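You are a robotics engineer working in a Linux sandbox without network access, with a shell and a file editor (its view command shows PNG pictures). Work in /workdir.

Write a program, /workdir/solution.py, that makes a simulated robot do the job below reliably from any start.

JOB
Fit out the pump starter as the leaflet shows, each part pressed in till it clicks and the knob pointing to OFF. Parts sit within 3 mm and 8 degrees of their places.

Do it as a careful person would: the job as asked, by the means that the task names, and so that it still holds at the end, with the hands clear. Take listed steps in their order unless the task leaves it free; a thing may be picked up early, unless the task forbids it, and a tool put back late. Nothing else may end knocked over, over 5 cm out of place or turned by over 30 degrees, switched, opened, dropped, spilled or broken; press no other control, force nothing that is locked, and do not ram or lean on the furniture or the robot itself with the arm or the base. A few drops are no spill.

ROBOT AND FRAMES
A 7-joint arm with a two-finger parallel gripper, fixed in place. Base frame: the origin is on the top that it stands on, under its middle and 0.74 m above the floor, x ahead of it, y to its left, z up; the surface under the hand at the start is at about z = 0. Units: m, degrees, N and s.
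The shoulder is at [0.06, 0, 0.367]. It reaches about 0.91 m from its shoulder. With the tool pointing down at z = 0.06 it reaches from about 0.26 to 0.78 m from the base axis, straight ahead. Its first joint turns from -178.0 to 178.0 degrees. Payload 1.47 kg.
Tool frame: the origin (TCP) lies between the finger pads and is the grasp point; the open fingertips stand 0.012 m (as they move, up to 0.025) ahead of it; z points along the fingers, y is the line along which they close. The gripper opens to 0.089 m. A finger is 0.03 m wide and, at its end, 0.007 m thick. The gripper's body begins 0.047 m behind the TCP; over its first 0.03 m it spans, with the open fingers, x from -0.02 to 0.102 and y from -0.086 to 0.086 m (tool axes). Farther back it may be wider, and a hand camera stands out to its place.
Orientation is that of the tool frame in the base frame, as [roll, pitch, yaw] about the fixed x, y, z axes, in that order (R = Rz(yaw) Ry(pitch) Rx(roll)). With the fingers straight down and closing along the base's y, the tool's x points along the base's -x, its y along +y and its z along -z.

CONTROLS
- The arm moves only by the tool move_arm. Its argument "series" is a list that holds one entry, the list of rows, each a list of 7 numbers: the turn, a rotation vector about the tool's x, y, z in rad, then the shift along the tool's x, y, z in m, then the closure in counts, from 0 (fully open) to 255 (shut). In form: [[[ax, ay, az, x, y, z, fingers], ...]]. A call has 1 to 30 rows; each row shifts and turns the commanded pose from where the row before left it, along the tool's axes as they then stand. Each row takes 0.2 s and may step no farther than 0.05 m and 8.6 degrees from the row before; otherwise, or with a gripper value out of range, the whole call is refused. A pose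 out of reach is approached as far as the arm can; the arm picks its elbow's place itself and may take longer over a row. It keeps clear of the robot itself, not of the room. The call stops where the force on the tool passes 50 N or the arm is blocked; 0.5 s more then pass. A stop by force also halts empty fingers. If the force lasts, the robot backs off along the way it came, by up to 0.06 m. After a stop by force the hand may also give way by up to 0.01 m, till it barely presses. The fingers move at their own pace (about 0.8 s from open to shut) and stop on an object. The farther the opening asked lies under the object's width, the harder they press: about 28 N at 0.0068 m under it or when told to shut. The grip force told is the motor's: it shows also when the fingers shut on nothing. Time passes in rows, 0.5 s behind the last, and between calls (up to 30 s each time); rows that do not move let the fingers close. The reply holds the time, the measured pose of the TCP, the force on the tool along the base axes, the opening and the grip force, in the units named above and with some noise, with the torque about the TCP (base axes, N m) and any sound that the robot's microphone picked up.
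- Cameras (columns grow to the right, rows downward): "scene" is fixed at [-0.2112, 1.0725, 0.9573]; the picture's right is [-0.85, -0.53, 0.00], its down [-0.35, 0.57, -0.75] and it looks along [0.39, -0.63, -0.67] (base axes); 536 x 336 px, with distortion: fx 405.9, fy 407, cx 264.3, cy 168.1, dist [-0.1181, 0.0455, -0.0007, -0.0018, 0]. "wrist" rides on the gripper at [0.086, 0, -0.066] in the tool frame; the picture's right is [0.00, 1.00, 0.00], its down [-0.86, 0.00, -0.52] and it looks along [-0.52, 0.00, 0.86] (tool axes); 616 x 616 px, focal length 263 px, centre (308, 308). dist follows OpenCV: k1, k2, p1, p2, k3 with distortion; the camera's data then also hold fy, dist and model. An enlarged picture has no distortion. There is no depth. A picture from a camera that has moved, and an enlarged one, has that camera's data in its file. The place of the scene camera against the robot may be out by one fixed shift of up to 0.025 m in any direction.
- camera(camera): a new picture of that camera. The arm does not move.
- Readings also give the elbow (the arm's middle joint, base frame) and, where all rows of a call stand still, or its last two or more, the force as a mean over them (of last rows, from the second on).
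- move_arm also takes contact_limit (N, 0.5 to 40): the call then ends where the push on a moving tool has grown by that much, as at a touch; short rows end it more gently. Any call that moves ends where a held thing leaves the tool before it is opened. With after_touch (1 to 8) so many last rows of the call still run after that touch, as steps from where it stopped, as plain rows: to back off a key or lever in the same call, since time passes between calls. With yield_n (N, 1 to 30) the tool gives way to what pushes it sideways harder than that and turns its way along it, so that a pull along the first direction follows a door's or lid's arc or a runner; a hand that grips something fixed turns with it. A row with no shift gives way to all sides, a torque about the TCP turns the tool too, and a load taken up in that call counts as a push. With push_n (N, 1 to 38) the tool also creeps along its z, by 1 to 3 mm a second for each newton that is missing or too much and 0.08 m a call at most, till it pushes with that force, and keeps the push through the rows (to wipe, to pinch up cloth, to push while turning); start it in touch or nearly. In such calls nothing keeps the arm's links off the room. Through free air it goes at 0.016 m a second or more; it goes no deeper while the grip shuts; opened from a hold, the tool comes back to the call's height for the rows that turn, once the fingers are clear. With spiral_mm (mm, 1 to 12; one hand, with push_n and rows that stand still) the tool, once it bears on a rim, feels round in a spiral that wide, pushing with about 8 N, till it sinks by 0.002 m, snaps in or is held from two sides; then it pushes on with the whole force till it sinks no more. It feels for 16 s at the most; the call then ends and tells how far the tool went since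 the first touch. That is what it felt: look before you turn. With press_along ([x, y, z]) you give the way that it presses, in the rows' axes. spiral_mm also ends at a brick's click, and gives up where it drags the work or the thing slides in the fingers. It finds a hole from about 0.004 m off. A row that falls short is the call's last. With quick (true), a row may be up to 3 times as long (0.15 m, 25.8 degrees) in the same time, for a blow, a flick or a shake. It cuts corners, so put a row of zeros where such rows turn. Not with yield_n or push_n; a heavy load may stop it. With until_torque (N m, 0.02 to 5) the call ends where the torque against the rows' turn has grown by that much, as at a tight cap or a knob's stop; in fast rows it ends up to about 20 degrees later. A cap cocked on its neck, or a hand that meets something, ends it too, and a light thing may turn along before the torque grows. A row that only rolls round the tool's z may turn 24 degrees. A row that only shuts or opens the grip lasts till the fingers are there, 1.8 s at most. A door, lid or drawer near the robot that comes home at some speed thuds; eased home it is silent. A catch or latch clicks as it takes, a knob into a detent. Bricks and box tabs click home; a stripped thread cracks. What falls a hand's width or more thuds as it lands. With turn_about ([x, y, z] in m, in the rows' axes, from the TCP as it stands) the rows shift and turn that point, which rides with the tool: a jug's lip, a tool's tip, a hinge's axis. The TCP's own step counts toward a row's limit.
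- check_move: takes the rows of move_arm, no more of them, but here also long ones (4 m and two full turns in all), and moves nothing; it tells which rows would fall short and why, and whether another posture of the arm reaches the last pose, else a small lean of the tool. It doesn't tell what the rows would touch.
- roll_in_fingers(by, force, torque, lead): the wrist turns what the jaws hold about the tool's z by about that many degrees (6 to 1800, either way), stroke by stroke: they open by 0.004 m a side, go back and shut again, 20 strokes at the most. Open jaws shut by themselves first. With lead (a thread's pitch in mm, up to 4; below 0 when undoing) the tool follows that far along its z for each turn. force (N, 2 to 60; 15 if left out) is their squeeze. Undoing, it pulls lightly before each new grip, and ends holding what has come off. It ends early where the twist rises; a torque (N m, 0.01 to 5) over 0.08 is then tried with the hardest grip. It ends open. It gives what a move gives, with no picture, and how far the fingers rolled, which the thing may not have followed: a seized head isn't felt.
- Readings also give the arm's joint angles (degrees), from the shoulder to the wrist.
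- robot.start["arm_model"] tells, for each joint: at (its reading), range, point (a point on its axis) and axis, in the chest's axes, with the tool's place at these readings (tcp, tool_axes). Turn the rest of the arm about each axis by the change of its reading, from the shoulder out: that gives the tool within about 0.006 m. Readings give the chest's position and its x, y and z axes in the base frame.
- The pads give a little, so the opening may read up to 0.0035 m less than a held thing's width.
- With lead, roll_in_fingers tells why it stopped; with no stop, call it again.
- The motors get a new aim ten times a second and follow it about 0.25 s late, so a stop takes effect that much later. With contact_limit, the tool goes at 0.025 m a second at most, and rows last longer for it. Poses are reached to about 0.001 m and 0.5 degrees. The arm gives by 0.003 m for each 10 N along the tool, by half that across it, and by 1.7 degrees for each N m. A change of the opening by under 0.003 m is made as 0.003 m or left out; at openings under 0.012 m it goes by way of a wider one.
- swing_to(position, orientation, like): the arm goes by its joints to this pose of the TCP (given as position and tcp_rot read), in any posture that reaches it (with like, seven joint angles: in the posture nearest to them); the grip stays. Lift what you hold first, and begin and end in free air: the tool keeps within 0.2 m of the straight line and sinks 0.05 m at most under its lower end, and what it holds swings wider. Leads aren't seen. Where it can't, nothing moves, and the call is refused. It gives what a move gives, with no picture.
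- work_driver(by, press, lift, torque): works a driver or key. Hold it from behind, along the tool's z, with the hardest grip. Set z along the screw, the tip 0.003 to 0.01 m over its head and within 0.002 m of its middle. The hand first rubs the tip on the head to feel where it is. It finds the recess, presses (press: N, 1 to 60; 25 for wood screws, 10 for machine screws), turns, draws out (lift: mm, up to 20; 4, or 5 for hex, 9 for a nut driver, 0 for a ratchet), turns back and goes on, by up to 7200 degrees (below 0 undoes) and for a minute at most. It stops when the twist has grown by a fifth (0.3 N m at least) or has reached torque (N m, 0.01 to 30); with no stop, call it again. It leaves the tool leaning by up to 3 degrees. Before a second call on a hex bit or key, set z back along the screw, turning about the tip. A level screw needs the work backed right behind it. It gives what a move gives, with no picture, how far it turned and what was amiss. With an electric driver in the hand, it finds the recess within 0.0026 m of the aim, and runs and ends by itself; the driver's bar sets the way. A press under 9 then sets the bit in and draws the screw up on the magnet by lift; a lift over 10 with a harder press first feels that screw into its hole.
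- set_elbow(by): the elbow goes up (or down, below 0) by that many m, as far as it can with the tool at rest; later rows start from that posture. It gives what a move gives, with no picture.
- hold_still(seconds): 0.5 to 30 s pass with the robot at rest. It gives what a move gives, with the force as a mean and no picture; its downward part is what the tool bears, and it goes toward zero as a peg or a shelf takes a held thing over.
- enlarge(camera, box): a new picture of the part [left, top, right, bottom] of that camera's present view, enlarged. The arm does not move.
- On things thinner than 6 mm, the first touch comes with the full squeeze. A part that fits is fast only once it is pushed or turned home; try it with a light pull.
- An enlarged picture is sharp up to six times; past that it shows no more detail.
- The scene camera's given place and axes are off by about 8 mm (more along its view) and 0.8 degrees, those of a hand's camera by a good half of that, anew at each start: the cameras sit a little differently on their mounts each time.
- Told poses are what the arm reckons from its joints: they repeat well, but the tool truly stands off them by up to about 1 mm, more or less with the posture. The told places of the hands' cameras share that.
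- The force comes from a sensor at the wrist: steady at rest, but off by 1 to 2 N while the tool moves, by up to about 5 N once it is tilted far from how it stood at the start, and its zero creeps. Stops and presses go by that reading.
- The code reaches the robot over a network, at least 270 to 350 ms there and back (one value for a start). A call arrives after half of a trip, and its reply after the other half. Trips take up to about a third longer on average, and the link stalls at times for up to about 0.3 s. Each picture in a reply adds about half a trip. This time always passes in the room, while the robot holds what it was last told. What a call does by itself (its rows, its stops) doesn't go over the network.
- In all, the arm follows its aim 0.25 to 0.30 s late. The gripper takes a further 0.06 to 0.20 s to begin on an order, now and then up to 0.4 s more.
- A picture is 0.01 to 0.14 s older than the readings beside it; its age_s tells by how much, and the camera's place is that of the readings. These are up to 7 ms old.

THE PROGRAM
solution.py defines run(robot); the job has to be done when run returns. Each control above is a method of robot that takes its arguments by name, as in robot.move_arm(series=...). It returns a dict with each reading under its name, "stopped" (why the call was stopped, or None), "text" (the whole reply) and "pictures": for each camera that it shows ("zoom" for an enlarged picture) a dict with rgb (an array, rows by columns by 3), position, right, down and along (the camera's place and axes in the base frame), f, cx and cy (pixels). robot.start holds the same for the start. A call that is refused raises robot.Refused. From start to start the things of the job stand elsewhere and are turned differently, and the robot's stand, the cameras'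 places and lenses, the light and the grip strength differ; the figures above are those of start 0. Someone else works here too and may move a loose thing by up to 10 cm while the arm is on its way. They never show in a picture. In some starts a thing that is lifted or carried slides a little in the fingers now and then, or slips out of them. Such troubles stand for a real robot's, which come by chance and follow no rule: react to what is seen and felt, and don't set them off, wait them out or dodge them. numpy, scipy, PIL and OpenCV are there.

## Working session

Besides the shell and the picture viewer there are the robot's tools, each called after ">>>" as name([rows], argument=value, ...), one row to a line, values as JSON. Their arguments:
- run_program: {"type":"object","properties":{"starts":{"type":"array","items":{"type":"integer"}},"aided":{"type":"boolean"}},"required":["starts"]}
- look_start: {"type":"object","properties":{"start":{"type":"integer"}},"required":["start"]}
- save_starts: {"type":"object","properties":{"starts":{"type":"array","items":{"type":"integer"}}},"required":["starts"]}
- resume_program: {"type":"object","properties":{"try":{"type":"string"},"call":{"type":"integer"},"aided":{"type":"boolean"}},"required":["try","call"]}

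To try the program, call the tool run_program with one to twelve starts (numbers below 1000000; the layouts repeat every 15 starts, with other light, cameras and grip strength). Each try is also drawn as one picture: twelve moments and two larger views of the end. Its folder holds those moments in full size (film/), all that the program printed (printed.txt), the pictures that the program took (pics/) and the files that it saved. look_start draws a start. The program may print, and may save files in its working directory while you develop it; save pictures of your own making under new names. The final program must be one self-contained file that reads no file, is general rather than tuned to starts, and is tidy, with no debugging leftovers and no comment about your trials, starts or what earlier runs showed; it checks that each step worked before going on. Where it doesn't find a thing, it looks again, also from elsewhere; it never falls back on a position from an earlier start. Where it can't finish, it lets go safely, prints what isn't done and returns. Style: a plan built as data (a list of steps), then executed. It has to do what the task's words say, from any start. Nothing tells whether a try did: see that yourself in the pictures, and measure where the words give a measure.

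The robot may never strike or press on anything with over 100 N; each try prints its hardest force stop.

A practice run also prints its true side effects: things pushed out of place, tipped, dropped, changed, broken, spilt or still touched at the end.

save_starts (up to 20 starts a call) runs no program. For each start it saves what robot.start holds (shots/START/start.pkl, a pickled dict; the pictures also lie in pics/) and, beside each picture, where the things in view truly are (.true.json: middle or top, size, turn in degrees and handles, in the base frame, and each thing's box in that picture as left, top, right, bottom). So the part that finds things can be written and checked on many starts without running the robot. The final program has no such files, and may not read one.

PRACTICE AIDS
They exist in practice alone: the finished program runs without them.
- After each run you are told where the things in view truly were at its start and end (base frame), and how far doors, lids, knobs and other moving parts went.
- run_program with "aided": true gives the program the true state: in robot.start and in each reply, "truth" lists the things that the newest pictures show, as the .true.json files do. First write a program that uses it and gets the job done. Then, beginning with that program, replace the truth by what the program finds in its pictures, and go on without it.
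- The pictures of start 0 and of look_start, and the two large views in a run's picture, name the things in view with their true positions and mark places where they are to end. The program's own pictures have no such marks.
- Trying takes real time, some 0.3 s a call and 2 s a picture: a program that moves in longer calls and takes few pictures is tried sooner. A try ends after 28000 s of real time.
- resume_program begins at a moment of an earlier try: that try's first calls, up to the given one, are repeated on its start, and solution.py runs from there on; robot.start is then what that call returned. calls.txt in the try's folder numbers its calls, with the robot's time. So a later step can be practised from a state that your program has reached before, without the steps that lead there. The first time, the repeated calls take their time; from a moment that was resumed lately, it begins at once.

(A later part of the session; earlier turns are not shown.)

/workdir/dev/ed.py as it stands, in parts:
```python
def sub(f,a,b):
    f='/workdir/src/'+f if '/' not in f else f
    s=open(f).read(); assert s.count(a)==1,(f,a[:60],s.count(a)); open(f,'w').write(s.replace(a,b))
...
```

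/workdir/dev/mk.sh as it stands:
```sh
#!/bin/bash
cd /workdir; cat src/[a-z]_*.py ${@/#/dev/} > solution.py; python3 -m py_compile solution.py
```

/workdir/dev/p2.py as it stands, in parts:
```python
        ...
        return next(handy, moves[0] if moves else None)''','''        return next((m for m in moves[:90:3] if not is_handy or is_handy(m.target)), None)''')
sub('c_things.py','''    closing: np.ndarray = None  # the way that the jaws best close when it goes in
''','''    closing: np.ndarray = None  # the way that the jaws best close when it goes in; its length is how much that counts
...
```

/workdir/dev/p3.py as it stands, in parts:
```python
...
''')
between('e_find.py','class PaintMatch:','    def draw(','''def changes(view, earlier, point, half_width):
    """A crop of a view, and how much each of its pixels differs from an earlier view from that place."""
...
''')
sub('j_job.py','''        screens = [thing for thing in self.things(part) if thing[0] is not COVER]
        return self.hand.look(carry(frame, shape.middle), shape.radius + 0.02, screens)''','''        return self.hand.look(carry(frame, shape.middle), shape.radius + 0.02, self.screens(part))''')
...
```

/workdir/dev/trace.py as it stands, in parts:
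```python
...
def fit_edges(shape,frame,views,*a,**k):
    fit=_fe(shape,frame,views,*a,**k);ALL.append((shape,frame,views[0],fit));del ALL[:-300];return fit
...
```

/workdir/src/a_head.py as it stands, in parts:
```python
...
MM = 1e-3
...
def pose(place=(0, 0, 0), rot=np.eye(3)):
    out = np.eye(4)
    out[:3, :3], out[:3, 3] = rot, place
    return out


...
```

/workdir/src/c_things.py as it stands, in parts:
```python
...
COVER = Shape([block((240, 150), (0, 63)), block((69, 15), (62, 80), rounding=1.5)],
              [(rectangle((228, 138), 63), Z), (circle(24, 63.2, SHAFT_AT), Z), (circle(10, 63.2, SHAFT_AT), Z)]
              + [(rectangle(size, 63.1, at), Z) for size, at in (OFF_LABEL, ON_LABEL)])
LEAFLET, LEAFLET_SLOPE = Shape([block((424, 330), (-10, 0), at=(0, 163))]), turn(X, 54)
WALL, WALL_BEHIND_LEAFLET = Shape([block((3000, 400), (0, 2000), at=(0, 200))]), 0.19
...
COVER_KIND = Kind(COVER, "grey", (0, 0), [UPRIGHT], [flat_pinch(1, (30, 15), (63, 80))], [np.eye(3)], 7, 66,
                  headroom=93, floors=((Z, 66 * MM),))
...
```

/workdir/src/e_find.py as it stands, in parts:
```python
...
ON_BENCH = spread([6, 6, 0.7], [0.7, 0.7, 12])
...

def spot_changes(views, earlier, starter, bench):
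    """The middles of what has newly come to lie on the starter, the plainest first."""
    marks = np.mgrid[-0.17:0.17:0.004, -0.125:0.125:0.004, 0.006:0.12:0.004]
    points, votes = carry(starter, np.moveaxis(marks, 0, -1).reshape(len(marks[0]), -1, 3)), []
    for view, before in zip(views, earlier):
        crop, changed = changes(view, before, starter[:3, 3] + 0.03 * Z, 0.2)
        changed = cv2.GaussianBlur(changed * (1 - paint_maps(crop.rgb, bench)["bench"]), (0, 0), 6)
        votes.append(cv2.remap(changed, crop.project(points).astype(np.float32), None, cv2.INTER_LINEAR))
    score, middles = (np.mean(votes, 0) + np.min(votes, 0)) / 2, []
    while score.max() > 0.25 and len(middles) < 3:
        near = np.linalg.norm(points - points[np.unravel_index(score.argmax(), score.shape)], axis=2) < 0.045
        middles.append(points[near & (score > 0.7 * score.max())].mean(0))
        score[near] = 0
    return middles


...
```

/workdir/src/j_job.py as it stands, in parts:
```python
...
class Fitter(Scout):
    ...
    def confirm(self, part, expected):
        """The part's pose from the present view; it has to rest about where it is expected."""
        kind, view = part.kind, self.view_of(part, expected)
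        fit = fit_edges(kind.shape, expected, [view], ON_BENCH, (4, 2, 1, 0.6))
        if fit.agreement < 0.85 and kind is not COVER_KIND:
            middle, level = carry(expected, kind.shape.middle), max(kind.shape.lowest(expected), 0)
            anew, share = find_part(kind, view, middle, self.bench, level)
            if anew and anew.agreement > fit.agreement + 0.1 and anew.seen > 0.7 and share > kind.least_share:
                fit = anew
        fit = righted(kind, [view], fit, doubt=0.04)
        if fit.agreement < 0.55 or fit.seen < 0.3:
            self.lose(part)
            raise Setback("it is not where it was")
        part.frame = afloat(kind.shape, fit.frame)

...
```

```bash
cd /workdir/dev; cat > /tmp/x.py <<'EOF'
from ed import *
sub('e_find.py','''def spot_changes(''','''def recentred_cover(view, fit):
    """The cover's best Fit near this one, which may have taken one edge of the frame's bars for the other."""
    guesses = [fit.frame @ pose([x, y, 0]) for x, y in itertools.product((0, -COVER_BAR, COVER_BAR), repeat=2)]
    return max((fit_edges(COVER, guess, [view], ON_BENCH, (2, 1, 0.6)) for guess in guesses), key=lambda f: f.agreement)


def spot_changes(''')
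sub('c_things.py','''LEAFLET, LEAFLET_SLOPE =''','''COVER_BAR = 6 * MM  # the width of the bars of its frame
LEAFLET, LEAFLET_SLOPE =''')
sub('j_job.py','''        if fit.agreement < 0.85 and kind is not COVER_KIND:
''','''        if kind is COVER_KIND:
            fit = recentred_cover(view, fit)
        elif fit.agreement < 0.85:
''')
EOF
PYTHONPATH=.:$PYTHONPATH python3 /tmp/x.py; grep -n "def approach" -A9 ../src/j_job.py; python3 an.py 040 2>&1 | cut -c1-170 | grep -v "END undone" | head -90
```

```text
92:    def approach(self, part, grip):
93-        """Bring the open hand over the part; whether that still lies as the grip was planned for."""
94-        self.hand.set_fingers(grip.pick.opening)
95-        self.go(grip.pick.posture)
96-        self.confirm(part, grip.source)
97-        far, angle = gap_between(part.frame, grip.source)
98-        return far < 5 * MM and angle < 8
99-
100-    def take(self, part, grip):
101-        hand, source = self.hand, part.frame
##### 040_start100
   first fus | move #417 SEAT 25>25 w51 skew0 c7.2 from [0.23 0.06] to [0.29 0.26]
   cover | starter #830 a0.55 s0.47 [0.22 0.01 -0.08 0.01 0.00 -0.01]
   knob | 0.6:18 0.5:21 0.2:23 -0.9:23 -> none
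##### 040_start101
   knob | 0.8:24 0.5:25 0.5:25 -0.0:26 -> none
   knob | 0.9:23 0.9:25 0.9:27 0.2:29 -> none
   knob | starter #898 a0.61 s0.35 [0.33 -0.09 -0.02 -0.01 0.00 -0.02]
   knob | 0.0:20 -0.1:23 -0.1:22 -0.7:23 -> none
##### 040_start102
   knob | starter #844 a0.51 s0.38 [-0.12 -0.42 0.26 -0.00 -0.01 0.03]
##### 040_start103
   start cap | first #74 a0.53 s0.57 a0 0.53 w35.9 [-0.06 -0.21 0.05 -0.08 0.05 0.04]
   run capac | 4.3:26 3.2:28 -0.3:27 -3.2:26 -> none
   cover | starter #785 a0.48 s0.48 [0.16 0.37 -0.03 -0.00 0.02 -0.03]
   knob | 0.6:23 0.6:22 0.2:24 -0.3:26 -> none
##### 040_start104
   run capac | hold #161 a0.99 s0.63 a0 0.20 w49.9 [0.08 -0.01 3.73 0.11 8.00 -0.10]
   run capac | hold #201 a0.98 s0.64 a0 0.48 w27.6 [-0.52 -0.05 6.95 0.09 -1.85 -0.05]
   first fus | hold #413 a0.97 s0.85 a0 0.50 w50.8 [-0.26 0.01 1.26 0.18 -8.00 -0.03]
   red link  | #671 t986 swing_to stopped: LEFT TOOL F [0.9, -0.5, 0.7]
   red link  | SETBACK #671 fit the red link plug the arm stopped on its way (LEFT TOOL)
   red link  | LOSE red link plug #675 [0.48 0.2  0.09]
   cover | #764 t1135 move_arm stopped in row 10: LEFT TOOL F [0.5, 0.0, 0.0]
   cover | SETBACK #764 fit the cover it has slipped out of the fingers
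   cover | LOSE cover #768 [ 0.27 -0.17  0.11]
   cover | starter #785 a0.51 s0.37 [-0.06 0.18 0.01 0.00 0.00 -0.02]
##### 040_start105
   overload  | LOSE overload trip #334 [0.33 0.38 0.01]
   overload  | confirm #334 a0.00 s1.00 [0.00 0.00 0.00 0.00 0.00 0.00]
   overload  | SETBACK #334 fit the overload trip it is not where it was
   cover | starter #867 a0.47 s0.46 [-0.08 -0.32 0.08 0.01 0.01 -0.04]
   knob | hold #912 a0.95 s0.84 a0 0.28 w25.7 [3.12 0.01 0.94 -4.42 -1.10 -9.40]
   knob | SETBACK #912 fit the knob, pointing to OFF it has turned too far in the fingers
   knob | #918 t1505 move_arm stopped in row 27: FORCE F [0.3, 0.4, 0.5]
   knob | LOSE knob #920 [ 0.4  -0.15  0.  ]
   knob | 9.0:4 8.9:7 -> none
   knob | 1.1:20 1.0:22 0.7:24 0.4:24 -> none
##### 040_start106
   cover | starter #776 a0.53 s0.47 [0.28 0.25 -0.13 0.00 -0.03 0.03]
   knob | hold #847 a0.98 s0.72 a0 0.40 w25.6 [-0.39 0.02 -0.17 0.17 0.11 13.03]
   knob | SETBACK #847 fit the knob, pointing to OFF it has turned too far in the fingers
   knob | #853 t1296 move_arm stopped in row 30: FORCE F [-0.2, -0.4, 0.4]
   knob | LOSE knob #855 [ 0.44 -0.1   0.  ]
   knob | 0.3:20 0.1:22 -0.3:23 -0.4:23 -> none
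##### 040_start107
   start cap | first #84 a0.71 s0.59 a0 0.71 w36.0 [-1.00 -0.06 0.93 -0.17 0.47 0.14]
   knob | 0.8:21 0.7:23 0.7:22 -0.2:23 -> none
##### 040_start108
   start cap | REFUSED swing_to it found no way there; nothing moved
   start cap | #103 t156 move_arm stopped in row 2: FORCE F [0.1, -0.6, 1.1]
   start cap | SETBACK #103 fit the start capacitor it has slipped out of the fingers
   start cap | LOSE start capacitor #107 [ 0.03 -0.28  0.07]
   relay | 10.5:0 9.1:3 8.8:7 -> none
   relay | 10.3:0 9.2:3 8.8:7 -> none
   relay | #357 t558 move_arm the tool went since the first touch: [-0.003, -0.0002, -0.0032] / stopped in row 5: it sank and bears again, or is held from two sides; the 
   second fu | move #520 bench 48>48 w14 skew0 c5.9 from [0.17 0.09] to [ 0.29 -0.42]
   blue link | #607 t931 swing_to heard: thud / stopped: LEFT TOOL F [0.9, -1.8, -0.6]
   blue link | SETBACK #607 fit the blue link plug the arm stopped on its way (LEFT TOOL)
   blue link | LOSE blue link plug #611 [ 0.39 -0.22  0.22]
   blue link | first #645 a0.63 s0.67 a0 0.63 w29.9 [0.79 -0.04 -0.39 -0.81 -0.25 -1.02]
   cover | #875 t1341 move_arm stopped in row 4: LEFT TOOL F [0.8, -1.5, -0.8]
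   cover | SETBACK #875 fit the cover it has slipped out of the fingers
   cover | LOSE cover #879 [ 0.55 -0.54  0.05]
   cover | starter #898 a0.48 s0.46 [0.05 0.14 0.03 0.00 0.03 -0.03]
   knob | starter #958 a0.59 s0.34 [-0.06 0.10 -0.04 -0.00 -0.01 0.01]
   knob | 8.4:1 8.3:8 -> none
   knob | starter #968 a0.57 s0.34 [-0.15 0.11 -0.00 -0.00 -0.00 -0.01]
   knob | 0.5:20 0.4:22 0.4:22 -0.3:23 -> none
##### 040_start109
   cover | 10.6:7 10.5:5 10.4:8 -> none
   cover | inspect #740 a0.65 s0.66 [-0.38 0.15 10.59 -1.55 -1.25 -0.34]
   cover | hold #742 a0.62 s0.67 a0 0.31 w16.1 [2.77 0.75 1.13 0.10 2.61 0.43]
   cover | starter #743 a0.58 s0.40 [-0.08 -0.11 -0.00 -0.00 0.00 -0.04]
   cover | 10.3:5 10.1:8 -> none
   cover | #752 t1108 move_arm the tool went since the first touch: [-0.0026, -0.0031, -0.0008] F [0.3, -2.3, 5.1]
   cover | 9.5:7 -> none
   cover | inspect #756 a0.33 s0.67 [-0.05 -0.27 9.87 -0.06 -0.21 0.93]
   cover | hold #758 a0.71 s0.67 a0 0.23 w16.1 [1.01 -0.35 -0.78 -0.45 2.82 -0.45]
   cover | starter #759 a0.58 s0.38 [-0.01 -0.16 -0.06 -0.00 -0.01 -0.07]
   cover | 9.9:1 9.8:6 9.7:8(4) -> none
   cover | #769 t1134 move_arm the tool went since the first touch: [-0.0023, 0.007, -0.0052] / stopped in row 5: it sank and bears again, or is held from two sides; the 
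   cover | 3.2:37 3.1:43(4) 3.3:43 3.1:44 -> none
   cover | inspect #784 a0.25 s0.63 [-0.04 -0.02 6.06 -1.03 0.91 -0.94]
   cover | inspect #787 a0.29 s0.81 [0.15 -0.15 5.20 -1.10 0.78 -1.24]
   cover | LOSE cover #787 [ 0.53 -0.08  0.02]
   cover | SETBACK #787 fit the cover it does not stand in its socket
   cover | TILTED #805 a0.87 s1.00 up [-0.  0.  1.] at [ 0.53 -0.07  0.02] near [ 0.53 -0.08  0.05] 28s
   cover | starter #819 a0.45 s0.46 [-0.10 -0.32 -0.01 0.01 0.00 -0.07]
   knob | starter #871 a0.60 s0.35 [-0.24 -0.14 0.01 0.00 -0.00 0.01]
```

```bash
cd /workdir/dev; sed -n 1,22p ../runs/040_start108/trace.txt | cut -c1-200; sed -n 92,110p ../runs/040_start108/calls.txt | tr '\n' ';'; grep -n "== relay" -A22 ../runs/040_start108/trace.txt | tail -16| cut -c1-200
```

```text
offset [-0.89  1.1  -0.49] mount [2.68 -3.55 2.49 -0.38 0.18 -0.25] starter [ 388.71 -290.32   -0.  ] -45.0  []
== start capacitor call 84
   REFUSED swing_to it found no way there; nothing moved
 move #89 bench -24>-24 w36 skew0 c2.6 from [-0.   -0.22] to [ 0.03 -0.28]
  confirm #94 a0.80 s0.98 [2.44 3.47 -0.98 -0.76 0.52 -0.11]
  first #98 a0.78 s0.85 a0 0.78 w35.9 [-1.52 -0.10 1.04 0.16 0.43 0.35]
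  hold #101 a0.98 s1.00 a0 0.71 w35.9 [4.98 -0.12 -1.47 -0.11 -1.45 0.07]
   #103 t156 move_arm stopped in row 2: FORCE F [0.1, -0.6, 1.1]
  SETBACK #103 fit the start capacitor it has slipped out of the fingers
  LOSE start capacitor #107 [ 0.03 -0.28  0.07]
 move #112 bench -24>-24 w56 skew0 c1.6 from [ 0.03 -0.27] to [ 0.09 -0.29]
  confirm #117 a0.97 s0.99 [0.53 0.28 -0.71 -0.19 -0.10 0.05]
  first #121 a0.97 s0.75 a0 0.97 w55.9 [0.76 -0.33 0.48 0.50 0.00 0.21]
  hold #124 a0.90 s0.76 a0 0.90 w55.9 same
 move #129 bench -25>65 w36 skew0 c2.7 from [ 0.09 -0.29] to [ 0.13 -0.47]
  confirm #133 a0.93 s1.00 [-0.25 -0.46 -0.41 -0.09 -0.14 0.41]
  first #137 a0.89 s0.84 a0 0.89 w35.6 [-0.00 -0.29 0.14 0.01 0.61 0.03]
  hold #143 a0.92 s0.84 a0 0.92 w35.6 same
 move #148 SEAT -0>0 w36 skew0 c0.3 from [ 0.13 -0.47] to [ 0.35 -0.21]
  confirm #153 a0.96 s1.00 [0.78 0.04 -0.53 -0.07 0.03 0.00]
  first #157 a0.91 s0.63 a0 0.91 w35.9 [0.80 -0.31 0.62 -0.07 -0.07 -0.00]
  hold #161 a0.97 s0.63 a0 0.97 w35.9 same
92 136.4 s swing_to;93 138.3 s swing_to;94 138.7 s enlarge;95 140.8 s move_arm;96 144.0 s move_arm;97 145.6 s move_arm;98 146.0 s enlarge;99 149.0 s move_arm;100 151.5 s swing_to;101 151.8 s enlarge;102 154.4 s move_arm;103 155.7 s move_arm;104 157.6 s hold_still;105 159.2 s move_arm;106 161.2 s move_arm;107 163.2 s move_arm;108 165.1 s swing_to;109 166.8 s swing_to;110 168.6 s swing_to;53-  first #322 a0.98 s0.49 a0 0.98 w22.1 [0.63 -0.38 0.86 0.02 0.07 -0.85]
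54-  hold #326 a0.98 s0.49 a0 0.98 w22.1 same
55-  hold #329 a1.00 s0.49 a0 1.00 w22.1 same
56-  starter #330 a0.98 s0.55 [0.47 0.37 0.17 0.01 -0.01 0.02]
57-  press #337 from [0.86 0.58 13.16 -0.04 0.09 0.29]
58-     10.5:0 9.1:3 8.8:7 -> none [0.16 0.48 8.86 0.03 0.16 0.09] F [-0.4  0.3  1.2]
59-  inspect #342 a0.98 s0.41 [0.11 0.13 9.04 -0.45 0.16 -0.02]
60-  hold #344 a1.00 s0.49 a0 1.00 w22.1 same
61-  starter #345 a0.97 s0.55 [0.39 0.46 -0.00 0.01 -0.01 0.02]
62-  press #352 from [0.24 0.29 12.64 0.16 -0.27 -0.11]
63-     10.3:0 9.2:3 8.8:7 -> none [-0.16 0.19 8.74 0.31 -0.13 0.29] F [-0.4  0.2  1.4]
64-   #357 t558 move_arm the tool went since the first touch: [-0.003, -0.0002, -0.0032] / stopped in row 5: it sank and bears again, or is held from two sides; the commanded pose is now the measured 
65-  press #358 from [-2.86 -0.11 4.64 0.76 -3.89 0.45]
66-     4.6:5 4.6:11 4.6:14 4.3:19(4) 3.8:22 3.1:24 0.7:24 0.6:29 0.4:32 -0.2:34 -1.7:36* -> CLICK [-2.26 0.19 -1.76 -0.52 -4.86 0.59] F [ 0.1 -0.3 -0.1]
67-  inspect #373 a1.00 s0.82 [0.09 0.20 -0.89 0.04 -2.75 0.50]
68-== overload trip call 388
```

```bash
cd /workdir/dev; ./mk.sh; awk 'length>120{print FILENAME": "FNR}' ../solution.py; grep -nE "open\(|pickle|truth|log\(.*#|Spy|TODO|debug" ../solution.py; wc -l ../solution.py; md5sum ../solution.py; cp ../solution.py /workdir/dev/clean_041.py
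```

```text
2448 ../solution.py
9d23815e3c4759b461a0e8324076749c  ../solution.py
```

>>> run_program(starts=[200,201,202,203,204,205,206,207,208,209,210,211])

```text
start 200: the program ran to its end; ended at 1335 s after 912 calls; force stops 0; side effects: none; picture: runs/041_start200/film.png
truly, at the start (base frame, m): black start capacitor middle [0.661, -0.128, 0.018], turned 93.0 degrees; silver run capacitor middle [0.343, -0.317, 0.014], turned 88.0 degrees; orange plug-in relay middle [0.723, 0.001, 0.011], turned -162.0 degrees; green overload trip middle [0.59, -0.361, 0.013], turned -4.0 degrees; cartridge fuse middle [0.475, 0.022, 0.007], turned -169.0 degrees; cartridge fuse middle [0.522, -0.369, 0.007], turned -43.0 degrees; red link plug middle [0.635, -0.293, 0.007], turned -180.0 degrees; yellow link plug middle [0.833, -0.103, 0.007], turned -14.0 degrees; blue link plug middle [0.704, -0.233, 0.007], turned 72.0 degrees; clear starter cover middle [0.055, -0.266, 0.04], turned 162.0 degrees; black pointer knob middle [0.348, -0.024, 0.008], turned -100.0 degrees; pump starter leaflet middle [0.329, -0.523, 0.133], turned 179.0 degrees
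truly, at the end (base frame, m): black start capacitor middle [0.454, -0.256, 0.04], turned -146.0 degrees; silver run capacitor middle [0.398, -0.256, 0.037], turned -145.0 degrees; orange plug-in relay middle [0.345, -0.256, 0.035], turned 180.0 degrees; green overload trip middle [0.289, -0.256, 0.033], turned 179.0 degrees; cartridge fuse middle [0.428, -0.19, 0.023], turned 180.0 degrees; cartridge fuse middle [0.464, -0.19, 0.023], turned 0.0 degrees; red link plug middle [0.387, -0.189, 0.026], turned -1.0 degrees; yellow link plug middle [0.353, -0.189, 0.026], turned 180.0 degrees; blue link plug middle [0.319, -0.189, 0.026], turned 0.0 degrees; clear starter cover middle [0.37, -0.22, 0.054], turned 180.0 degrees; black pointer knob middle [0.279, -0.191, 0.085], turned -179.0 degrees; pump starter leaflet middle [0.329, -0.523, 0.133], turned 179.0 degrees
fit the start capacitor: it is not where it was
Every part is pressed home and the knob points to OFF.

start 201: the program ran to its end; ended at 1331 s after 912 calls; force stops 0; side effects: none; picture: runs/041_start201/film.png
truly, at the start (base frame, m): black start capacitor middle [0.468, -0.172, 0.018], turned 103.0 degrees; silver run capacitor middle [0.491, 0.017, 0.014], turned -149.0 degrees; orange plug-in relay middle [0.691, -0.35, 0.011], turned 57.0 degrees; green overload trip middle [0.498, -0.071, 0.013], turned 42.0 degrees; cartridge fuse middle [0.675, -0.111, 0.007], turned 146.0 degrees; cartridge fuse middle [0.259, -0.369, 0.007], turned 119.0 degrees; red link plug middle [0.797, -0.196, 0.007], turned 156.0 degrees; yellow link plug middle [0.608, -0.172, 0.007], turned -64.0 degrees; blue link plug middle [0.315, -0.175, 0.007], turned 170.0 degrees;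 clear starter cover middle [0.034, -0.262, 0.04], turned 171.0 degrees; black pointer knob middle [0.429, -0.387, 0.008], turned 162.0 degrees; pump starter leaflet middle [0.238, -0.536, 0.133], turned 175.0 degrees
truly, at the end (base frame, m): black start capacitor middle [0.454, -0.306, 0.04], turned 15.0 degrees; silver run capacitor middle [0.398, -0.306, 0.037], turned -150.0 degrees; orange plug-in relay middle [0.345, -0.306, 0.034], turned 0.0 degrees; green overload trip middle [0.289, -0.306, 0.033], turned 180.0 degrees; cartridge fuse middle [0.428, -0.24, 0.023], turned 180.0 degrees; cartridge fuse middle [0.464, -0.24, 0.023], turned 180.0 degrees; red link plug middle [0.387, -0.239, 0.026], turned 0.0 degrees; yellow link plug middle [0.353, -0.239, 0.026], turned 179.0 degrees; blue link plug middle [0.319, -0.239, 0.026], turned 0.0 degrees; clear starter cover middle [0.37, -0.27, 0.054], turned 180.0 degrees; black pointer knob middle [0.279, -0.241, 0.085], turned 180.0 degrees; pump starter leaflet middle [0.238, -0.536, 0.133], turned 175.0 degrees
fit the start capacitor: it is not where it was
Every part is pressed home and the knob points to OFF.

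start 202: the program ran to its end; ended at 1567 s after 1007 calls; force stops 0; side effects: none; picture: runs/041_start202/film.png
truly, at the start (base frame, m): black start capacitor middle [0.598, 0.279, 0.018], turned -89.0 degrees; silver run capacitor middle [0.517, 0.21, 0.014], turned 10.0 degrees; orange plug-in relay middle [0.453, 0.297, 0.011], turned 99.0 degrees; green overload trip middle [0.736, 0.354, 0.013], turned 38.0 degrees; cartridge fuse middle [0.756, 0.204, 0.007], turned -102.0 degrees; cartridge fuse middle [0.785, 0.305, 0.007], turned 123.0 degrees; red link plug middle [0.624, 0.108, 0.007], turned -92.0 degrees; yellow link plug middle [0.566, 0.007, 0.007], turned 165.0 degrees; blue link plug middle [0.433, 0.201, 0.007], turned -36.0 degrees; clear starter cover middle [0.227, -0.234, 0.04], turned -135.0 degrees; black pointer knob middle [0.484, -0.128, 0.008], turned 13.0 degrees; pump starter leaflet middle [0.66, -0.155, 0.133], turned -135.0 degrees
truly, at the end (base frame, m): black start capacitor middle [0.502, 0.069, 0.041], turned 148.0 degrees; silver run capacitor middle [0.462, 0.03, 0.037], turned 61.0 degrees; orange plug-in relay middle [0.425, -0.008, 0.034], turned 45.0 degrees; green overload trip middle [0.385, -0.047, 0.033], turned -135.0 degrees; cartridge fuse middle [0.462, 0.123, 0.023], turned 45.0 degrees; cartridge fuse middle [0.437, 0.098, 0.023], turned 45.0 degrees; red link plug middle [0.407, 0.069, 0.026], turned -135.0 degrees; yellow link plug middle [0.383, 0.045, 0.026], turned 45.0 degrees; blue link plug middle [0.359, 0.021, 0.026], turned -135.0 degrees; clear starter cover middle [0.417, 0.035, 0.054], turned -135.0 degrees; black pointer knob middle [0.332, -0.008, 0.085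], turned -135.0 degrees; pump starter leaflet middle [0.66, -0.155, 0.133], turned -135.0 degrees
fit the start capacitor: the arm stopped on its way (the held thing left the tool; the commanded pose is now the measured one)
fit the relay: it has slipped out of the fingers
fit the yellow link plug: it has slipped out of the fingers
fit the cover: the arm stopped on its way (the held thing left the tool; the commanded pose is now the measured one)
fit the knob, pointing to OFF: it has turned too far in the fingers
Every part is pressed home and the knob points to OFF.

start 203: the program ran to its end; ended at 1304 s after 882 calls; force stops 0; side effects: none; picture: runs/041_start203/film.png
truly, at the start (base frame, m): black start capacitor middle [0.716, -0.19, 0.018], turned -54.0 degrees; silver run capacitor middle [0.807, -0.263, 0.014], turned 32.0 degrees; orange plug-in relay middle [0.506, -0.371, 0.011], turned -10.0 degrees; green overload trip middle [0.533, -0.304, 0.013], turned -37.0 degrees; cartridge fuse middle [0.329, -0.41, 0.007], turned 81.0 degrees; cartridge fuse middle [0.624, -0.106, 0.007], turned -9.0 degrees; red link plug middle [0.791, -0.356, 0.007], turned 111.0 degrees; yellow link plug middle [0.426, -0.407, 0.007], turned 43.0 degrees; blue link plug middle [0.614, -0.244, 0.007], turned -5.0 degrees; clear starter cover middle [0.03, -0.359, 0.04], turned 175.0 degrees; black pointer knob middle [0.247, -0.093, 0.008], turned 133.0 degrees; pump starter leaflet middle [0.337, -0.57, 0.133], turned 179.0 degrees
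truly, at the end (base frame, m): black start capacitor middle [0.404, -0.306, 0.04], turned 0.0 degrees; silver run capacitor middle [0.348, -0.306, 0.037], turned -62.0 degrees; orange plug-in relay middle [0.295, -0.306, 0.034], turned 0.0 degrees; green overload trip middle [0.239, -0.306, 0.033], turned 179.0 degrees; cartridge fuse middle [0.414, -0.24, 0.023], turned 0.0 degrees; cartridge fuse middle [0.378, -0.24, 0.023], turned 0.0 degrees; red link plug middle [0.337, -0.239, 0.026], turned -1.0 degrees; yellow link plug middle [0.303, -0.239, 0.026], turned 0.0 degrees; blue link plug middle [0.269, -0.239, 0.026], turned 0.0 degrees; clear starter cover middle [0.32, -0.27, 0.054], turned 180.0 degrees; black pointer knob middle [0.229, -0.241, 0.085], turned -180.0 degrees; pump starter leaflet middle [0.337, -0.57, 0.133], turned 179.0 degrees
fit the knob, pointing to OFF: it has turned too far in the fingers
Every part is pressed home and the knob points to OFF.

start 204: the program ran to its end; ended at 1517 s after 981 calls; force stops 0; side effects: none; picture: runs/041_start204/film.png
truly, at the start (base frame, m): black start capacitor middle [0.691, -0.096, 0.018], turned -154.0 degrees; silver run capacitor middle [0.373, -0.094, 0.014], turned 18.0 degrees; orange plug-in relay middle [0.277, 0.112, 0.011], turned -170.0 degrees; green overload trip middle [0.408, 0.2, 0.013], turned 77.0 degrees; cartridge fuse middle [0.555, 0.129, 0.007], turned -146.0 degrees; cartridge fuse middle [0.192, 0.244, 0.007], turned 171.0 degrees; red link plug middle [0.341, 0.078, 0.007], turned 24.0 degrees; yellow link plug middle [0.276, -0.093, 0.007], turned -32.0 degrees; blue link plug middle [0.384, -0.178, 0.007], turned -171.0 degrees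; clear starter cover middle [0.69, -0.365, 0.04], turned -10.0 degrees; black pointer knob middle [0.547, -0.242, 0.008], turned 140.0 degrees
truly, at the end (base frame, m): black start capacitor middle [0.496, 0.007, 0.04], turned -97.0 degrees; silver run capacitor middle [0.536, -0.032, 0.037], turned -46.0 degrees; orange plug-in relay middle [0.573, -0.07, 0.034], turned 135.0 degrees; green overload trip middle [0.613, -0.109, 0.033], turned -45.0 degrees; cartridge fuse middle [0.442, -0.033, 0.023], turned 135.0 degrees; cartridge fuse middle [0.468, -0.058, 0.023], turned 135.0 degrees; red link plug middle [0.496, -0.087, 0.026], turned -45.0 degrees; yellow link plug middle [0.52, -0.112, 0.026], turned -45.0 degrees; blue link plug middle [0.545, -0.136, 0.026], turned -45.0 degrees; clear starter cover middle [0.53, -0.078, 0.054], turned -45.0 degrees; black pointer knob middle [0.574, -0.163, 0.085], turned -45.0 degrees; pump starter leaflet middle [0.767, 0.108, 0.133], turned -44.0 degrees
Every part is pressed home and the knob points to OFF.

start 205: the program ran to its end; ended at 1572 s after 998 calls; force stops 0; side effects: none; picture: runs/041_start205/film.png
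truly, at the start (base frame, m): black start capacitor middle [0.198, 0.468, 0.018], turned 65.0 degrees; silver run capacitor middle [0.444, 0.097, 0.014], turned 68.0 degrees; orange plug-in relay middle [0.354, 0.393, 0.011], turned -84.0 degrees; green overload trip middle [0.324, 0.635, 0.013], turned -1.0 degrees; cartridge fuse middle [0.228, 0.06, 0.007], turned -163.0 degrees; cartridge fuse middle [0.221, 0.583, 0.007], turned 101.0 degrees; red link plug middle [0.186, 0.183, 0.007], turned 27.0 degrees; yellow link plug middle [0.393, 0.491, 0.007], turned -163.0 degrees; blue link plug middle [0.428, 0.283, 0.007], turned -98.0 degrees; clear starter cover middle [0.239, -0.14, 0.04], turned -106.0 degrees; black pointer knob middle [0.442, -0.061, 0.008], turned -108.0 degrees; pump starter leaflet middle [0.596, 0.214, 0.133], turned -90.0 degrees
truly, at the end (base frame, m): black start capacitor middle [0.356, 0.254, 0.04], turned -63.0 degrees; silver run capacitor middle [0.356, 0.198, 0.037], turned -100.0 degrees; orange plug-in relay middle [0.356, 0.145, 0.034], turned -90.0 degrees; green overload trip middle [0.356, 0.089, 0.033], turned -90.0 degrees; cartridge fuse middle [0.29, 0.264, 0.023], turned -90.0 degrees; cartridge fuse middle [0.29, 0.228, 0.023], turned 90.0 degrees; red link plug middle [0.289, 0.187, 0.026], turned -90.0 degrees; yellow link plug middle [0.289, 0.153, 0.026], turned 91.0 degrees; blue link plug middle [0.289, 0.119, 0.026], turned -88.0 degrees; clear starter cover middle [0.32, 0.17, 0.054], turned -90.0 degrees; black pointer knob middle [0.291, 0.079, 0.085], turned -89.0 degrees; pump starter leaflet middle [0.596, 0.214, 0.133], turned -90.0 degrees
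Every part is pressed home and the knob points to OFF.

start 206: the program ran to its end; ended at 1389 s after 941 calls; force stops 0; side effects: none; picture: runs/041_start206/film.png
truly, at the start (base frame, m): black start capacitor middle [0.698, -0.341, 0.018], turned 27.0 degrees; silver run capacitor middle [0.798, -0.196, 0.014], turned -100.0 degrees; orange plug-in relay middle [0.717, -0.232, 0.011], turned 18.0 degrees; green overload trip middle [0.822, -0.32, 0.013], turned 120.0 degrees; cartridge fuse middle [0.531, -0.098, 0.007], turned -104.0 degrees; cartridge fuse middle [0.792, -0.389, 0.007], turned 87.0 degrees; red link plug middle [0.473, -0.165, 0.007], turned -93.0 degrees; yellow link plug middle [0.578, -0.177, 0.007], turned -71.0 degrees; blue link plug middle [0.632, -0.119, 0.007], turned 115.0 degrees; clear starter cover middle [0.206, -0.322, 0.04], turned -155.0 degrees; black pointer knob middle [0.252, -0.147, 0.008], turned -125.0 degrees
truly, at the end (base frame, m): black start capacitor middle [0.554, -0.306, 0.04], turned -134.0 degrees; silver run capacitor middle [0.498, -0.306, 0.037], turned 118.0 degrees; orange plug-in relay middle [0.445, -0.306, 0.034], turned 0.0 degrees; green overload trip middle [0.389, -0.306, 0.033], turned 180.0 degrees; cartridge fuse middle [0.564, -0.24, 0.023], turned 180.0 degrees; cartridge fuse middle [0.528, -0.24, 0.023], turned 0.0 degrees; red link plug middle [0.487, -0.239, 0.026], turned 0.0 degrees; yellow link plug middle [0.453, -0.239, 0.026], turned 0.0 degrees; blue link plug middle [0.419, -0.239, 0.026], turned 0.0 degrees; clear starter cover middle [0.47, -0.27, 0.054], turned 180.0 degrees; black pointer knob middle [0.379, -0.241, 0.085], turned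 -180.0 degrees; pump starter leaflet middle [0.513, -0.572, 0.133], turned -179.0 degrees
fit the blue link plug: the arm stopped on its way (the held thing left the tool; the commanded pose is now the measured one)
Every part is pressed home and the knob points to OFF.

start 207: the program ran to its end; ended at 1457 s after 941 calls; force stops 0; side effects: none; picture: runs/041_start207/film.png
truly, at the start (base frame, m): black start capacitor middle [0.614, 0.176, 0.018], turned -1.0 degrees; silver run capacitor middle [0.602, -0.003, 0.014], turned 111.0 degrees; orange plug-in relay middle [0.615, 0.316, 0.011], turned -133.0 degrees; green overload trip middle [0.71, 0.143, 0.013], turned 167.0 degrees; cartridge fuse middle [0.551, 0.14, 0.007], turned -102.0 degrees; cartridge fuse middle [0.697, 0.247, 0.007], turned -119.0 degrees; red link plug middle [0.354, 0.352, 0.007], turned 23.0 degrees; yellow link plug middle [0.571, 0.285, 0.007], turned -146.0 degrees; blue link plug middle [0.629, 0.091, 0.007], turned -130.0 degrees; clear starter cover middle [0.285, -0.229, 0.04], turned -125.0 degrees; black pointer knob middle [0.243, 0.073, 0.008], turned -162.0 degrees
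truly, at the end (base frame, m): black start capacitor middle [0.537, 0.034, 0.04], turned -75.0 degrees; silver run capacitor middle [0.498, -0.006, 0.037], turned 178.0 degrees; orange plug-in relay middle [0.46, -0.043, 0.034], turned -135.0 degrees; green overload trip middle [0.421, -0.083, 0.033], turned -136.0 degrees; cartridge fuse middle [0.497, 0.089, 0.023], turned -135.0 degrees; cartridge fuse middle [0.472, 0.063, 0.023], turned -135.0 degrees; red link plug middle [0.443, 0.034, 0.026], turned -136.0 degrees; yellow link plug middle [0.419, 0.01, 0.026], turned -136.0 degrees; blue link plug middle [0.395, -0.014, 0.026], turned 45.0 degrees; clear starter cover middle [0.453, 0.0, 0.054], turned -135.0 degrees; black pointer knob middle [0.367, -0.043, 0.085], turned -135.0 degrees; pump starter leaflet middle [0.645, -0.166, 0.133], turned -136.0 degrees
fit the yellow link plug: the arm stopped on its way (the held thing left the tool; the commanded pose is now the measured one)
Every part is pressed home and the knob points to OFF.

start 208: the program ran to its end; ended at 1416 s after 914 calls; force stops 0; side effects: none; picture: runs/041_start208/film.png
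truly, at the start (base frame, m): black start capacitor middle [0.604, -0.313, 0.018], turned -32.0 degrees; silver run capacitor middle [0.541, -0.399, 0.014], turned -156.0 degrees; orange plug-in relay middle [0.64, -0.476, 0.011], turned 146.0 degrees; green overload trip middle [0.449, -0.358, 0.013], turned -144.0 degrees; cartridge fuse middle [0.525, -0.297, 0.007], turned -90.0 degrees; cartridge fuse middle [0.401, -0.2, 0.007], turned 33.0 degrees; red link plug middle [0.722, -0.406, 0.007], turned 50.0 degrees; yellow link plug middle [0.642, -0.116, 0.007], turned -1.0 degrees; blue link plug middle [0.303, -0.136, 0.007], turned 68.0 degrees; clear starter cover middle [-0.037, -0.399, 0.04], turned -171.0 degrees; black pointer knob middle [0.232, -0.44, 0.008], turned -98.0 degrees
truly, at the end (base frame, m): black start capacitor middle [0.354, -0.356, 0.04], turned -89.0 degrees; silver run capacitor middle [0.298, -0.356, 0.037], turned 1.0 degrees; orange plug-in relay middle [0.245, -0.356, 0.034], turned 180.0 degrees; green overload trip middle [0.189, -0.356, 0.033], turned 180.0 degrees; cartridge fuse middle [0.328, -0.29, 0.023], turned 180.0 degrees; cartridge fuse middle [0.364, -0.29, 0.023], turned 0.0 degrees; red link plug middle [0.287, -0.289, 0.026], turned 0.0 degrees; yellow link plug middle [0.253, -0.289, 0.026], turned 180.0 degrees; blue link plug middle [0.219, -0.289, 0.026], turned 0.0 degrees; clear starter cover middle [0.27, -0.32, 0.054], turned 180.0 degrees; black pointer knob middle [0.179, -0.291, 0.085], turned -180.0 degrees; pump starter leaflet middle [0.268, -0.621, 0.133], turned -179.0 degrees
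Every part is pressed home and the knob points to OFF.

start 209: the program ran to its end; ended at 1231 s after 875 calls; force stops 0; side effects: none; picture: runs/041_start209/film.png
truly, at the start (base frame, m): black start capacitor middle [0.622, 0.321, 0.018], turned -152.0 degrees; silver run capacitor middle [0.544, 0.182, 0.014], turned 73.0 degrees; orange plug-in relay middle [0.854, 0.085, 0.011], turned 108.0 degrees; green overload trip middle [0.461, 0.268, 0.013], turned 110.0 degrees; cartridge fuse middle [0.317, 0.093, 0.007], turned 118.0 degrees; cartridge fuse middle [0.713, 0.29, 0.007], turned 132.0 degrees; red link plug middle [0.383, 0.32, 0.007], turned -114.0 degrees; yellow link plug middle [0.654, 0.174, 0.007], turned -49.0 degrees; blue link plug middle [0.72, 0.181, 0.007], turned 49.0 degrees; clear starter cover middle [0.268, -0.166, 0.04], turned -154.0 degrees; black pointer knob middle [0.373, 0.062, 0.008], turned -169.0 degrees; pump starter leaflet middle [0.629, -0.171, 0.133], turned -136.0 degrees
truly, at the end (base frame, m): black start capacitor middle [0.572, 0.069, 0.04], turned 90.0 degrees; silver run capacitor middle [0.533, 0.03, 0.037], turned 64.0 degrees; orange plug-in relay middle [0.496, -0.008, 0.034], turned 45.0 degrees; green overload trip middle [0.456, -0.047, 0.033], turned -135.0 degrees; cartridge fuse middle [0.533, 0.123, 0.023], turned 45.0 degrees; cartridge fuse middle [0.507, 0.098, 0.023], turned 45.0 degrees; red link plug middle [0.478, 0.069, 0.026], turned -135.0 degrees; yellow link plug middle [0.454, 0.045, 0.026], turned -135.0 degrees; blue link plug middle [0.43, 0.021, 0.026], turned 45.0 degrees; clear starter cover middle [0.488, 0.035, 0.054], turned -135.0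 degrees; black pointer knob middle [0.403, -0.008, 0.085], turned -135.0 degrees; pump starter leaflet middle [0.629, -0.171, 0.133], turned -136.0 degrees
fit the second fuse: it is not where it was
Every part is pressed home and the knob points to OFF.

start 210: the program ran to its end; ended at 1586 s after 1026 calls; force stops 0; side effects: none; picture: runs/041_start210/film.png
truly, at the start (base frame, m): black start capacitor middle [0.414, 0.443, 0.018], turned -111.0 degrees; silver run capacitor middle [0.419, 0.186, 0.014], turned 164.0 degrees; orange plug-in relay middle [0.18, 0.513, 0.011], turned -44.0 degrees; green overload trip middle [0.333, 0.397, 0.013], turned 174.0 degrees; cartridge fuse middle [0.191, 0.274, 0.007], turned 46.0 degrees; cartridge fuse middle [0.261, 0.551, 0.007], turned 90.0 degrees; red link plug middle [0.173, 0.188, 0.007], turned 10.0 degrees; yellow link plug middle [0.369, 0.314, 0.007], turned 57.0 degrees; blue link plug middle [0.581, 0.457, 0.007], turned -101.0 degrees; clear starter cover middle [0.243, -0.089, 0.04], turned -104.0 degrees; black pointer knob middle [0.378, -0.003, 0.008], turned 13.0 degrees; pump starter leaflet middle [0.596, 0.12, 0.133], turned -99.0 degrees
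truly, at the end (base frame, m): black start capacitor middle [0.356, 0.254, 0.041], turned 135.0 degrees; silver run capacitor middle [0.356, 0.198, 0.037], turned 79.0 degrees; orange plug-in relay middle [0.356, 0.145, 0.034], turned -90.0 degrees; green overload trip middle [0.356, 0.089, 0.033], turned -90.0 degrees; cartridge fuse middle [0.29, 0.228, 0.023], turned 90.0 degrees; cartridge fuse middle [0.29, 0.264, 0.023], turned 90.0 degrees; red link plug middle [0.289, 0.187, 0.026], turned 90.0 degrees; yellow link plug middle [0.289, 0.153, 0.026], turned -90.0 degrees; blue link plug middle [0.289, 0.119, 0.026], turned 90.0 degrees; clear starter cover middle [0.32, 0.17, 0.054], turned -90.0 degrees; black pointer knob middle [0.291, 0.079, 0.085], turned -90.0 degrees; pump starter leaflet middle [0.596, 0.12, 0.133], turned -99.0 degrees
fit the second fuse: it is not where it was
Every part is pressed home and the knob points to OFF.

start 211: the program ran to its end; ended at 1365 s after 889 calls; force stops 0; side effects: none; picture: runs/041_start211/film.png
truly, at the start (base frame, m): black start capacitor middle [0.644, -0.294, 0.018], turned -42.0 degrees; silver run capacitor middle [0.56, -0.233, 0.014], turned 1.0 degrees; orange plug-in relay middle [0.617, -0.033, 0.011], turned -76.0 degrees; green overload trip middle [0.707, -0.462, 0.013], turned -69.0 degrees; cartridge fuse middle [0.599, -0.14, 0.007], turned 47.0 degrees; cartridge fuse middle [0.763, -0.236, 0.007], turned 88.0 degrees; red link plug middle [0.463, -0.151, 0.007], turned -24.0 degrees; yellow link plug middle [0.643, -0.216, 0.007], turned -38.0 degrees; blue link plug middle [0.582, -0.39, 0.007], turned 131.0 degrees; clear starter cover middle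 [0.126, -0.333, 0.04], turned 160.0 degrees; black pointer knob middle [0.309, -0.166, 0.008], turned 66.0 degrees; pump starter leaflet middle [0.42, -0.559, 0.133], turned 180.0 degrees
truly, at the end (base frame, m): black start capacitor middle [0.504, -0.306, 0.04], turned 59.0 degrees; silver run capacitor middle [0.448, -0.306, 0.037], turned 6.0 degrees; orange plug-in relay middle [0.395, -0.306, 0.034], turned 0.0 degrees; green overload trip middle [0.339, -0.306, 0.033], turned 180.0 degrees; cartridge fuse middle [0.514, -0.24, 0.023], turned 0.0 degrees; cartridge fuse middle [0.478, -0.239, 0.023], turned 0.0 degrees; red link plug middle [0.437, -0.239, 0.026], turned 180.0 degrees; yellow link plug middle [0.403, -0.239, 0.026], turned -180.0 degrees; blue link plug middle [0.369, -0.239, 0.026], turned 0.0 degrees; clear starter cover middle [0.42, -0.27, 0.054], turned 180.0 degrees; black pointer knob middle [0.329, -0.241, 0.085], turned 180.0 degrees; pump starter leaflet middle [0.42, -0.559, 0.133], turned 180.0 degrees
fit the cover: it has slipped out of the fingers
Every part is pressed home and the knob points to OFF.
```

```bash
cd /workdir/dev; cat > /tmp/c.py <<'EOF'
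import glob,pickle,re
for p in sorted(glob.glob('/workdir/runs/0[34][09]_*/trace.txt')):
    run=p.split('/')[-2]
    if run[:3] not in('039','040'): continue
    cur=None;got={}
    for l in open(p):
        m=re.match(r'== (.*) call',l)
        if m: cur=m.group(1);got.setdefault(cur,0)
        if 'CLICK' in l: got[cur]+=1
    print(run,len(got),'no click in a press:',[k for k,v in got.items() if not v])
EOF
python3 /tmp/c.py; ls ../runs/041_start202 ../runs/041_start202/film; python3 - <<'EOF'
import cv2,glob,numpy as np
ims=[]
for s in range(200,212):
    fs=sorted(glob.glob(f'/workdir/runs/041_start{s}/pics/*.png'),key=lambda f:int(f.split('/')[-1].split('_')[0]))
    im=cv2.resize(cv2.imread(fs[-1]),(380,380),interpolation=cv2.INTER_AREA);cv2.putText(im,f'{s} {fs[-1].split("/")[-1]}',(4,16),0,0.55,(0,255,255),2);ims.append(im)
cv2.imwrite('/tmp/a.png',np.vstack([np.hstack(ims[k:k+4]) for k in (0,4,8)]))
EOF
```

```text
039_start1023 11 no click in a press: []
039_start1113 11 no click in a press: []
039_start1206 11 no click in a press: []
039_start1212 11 no click in a press: []
039_start1221 11 no click in a press: []
039_start1234 11 no click in a press: []
039_start1253 11 no click in a press: []
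039_start93 11 no click in a press: []
040_start100 11 no click in a press: []
040_start101 11 no click in a press: []
040_start102 11 no click in a press: []
040_start103 11 no click in a press: []
040_start104 11 no click in a press: []
040_start105 11 no click in a press: []
040_start106 11 no click in a press: []
040_start107 11 no click in a press: []
040_start108 11 no click in a press: []
040_start109 11 no click in a press: []
040_start110 11 no click in a press: []
040_start111 11 no click in a press: []
../runs/041_start202:
calls.txt
film
film.png
pics
printed.txt
solution.py

../runs/041_start202/film:
00_0s.png
01_48s.png
02_96s.png
03_151s.png
04_237s.png
05_368s.png
06_563s.png
07_693s.png
08_856s.png
09_1058s.png
10_1302s.png
11_1567s.png
```

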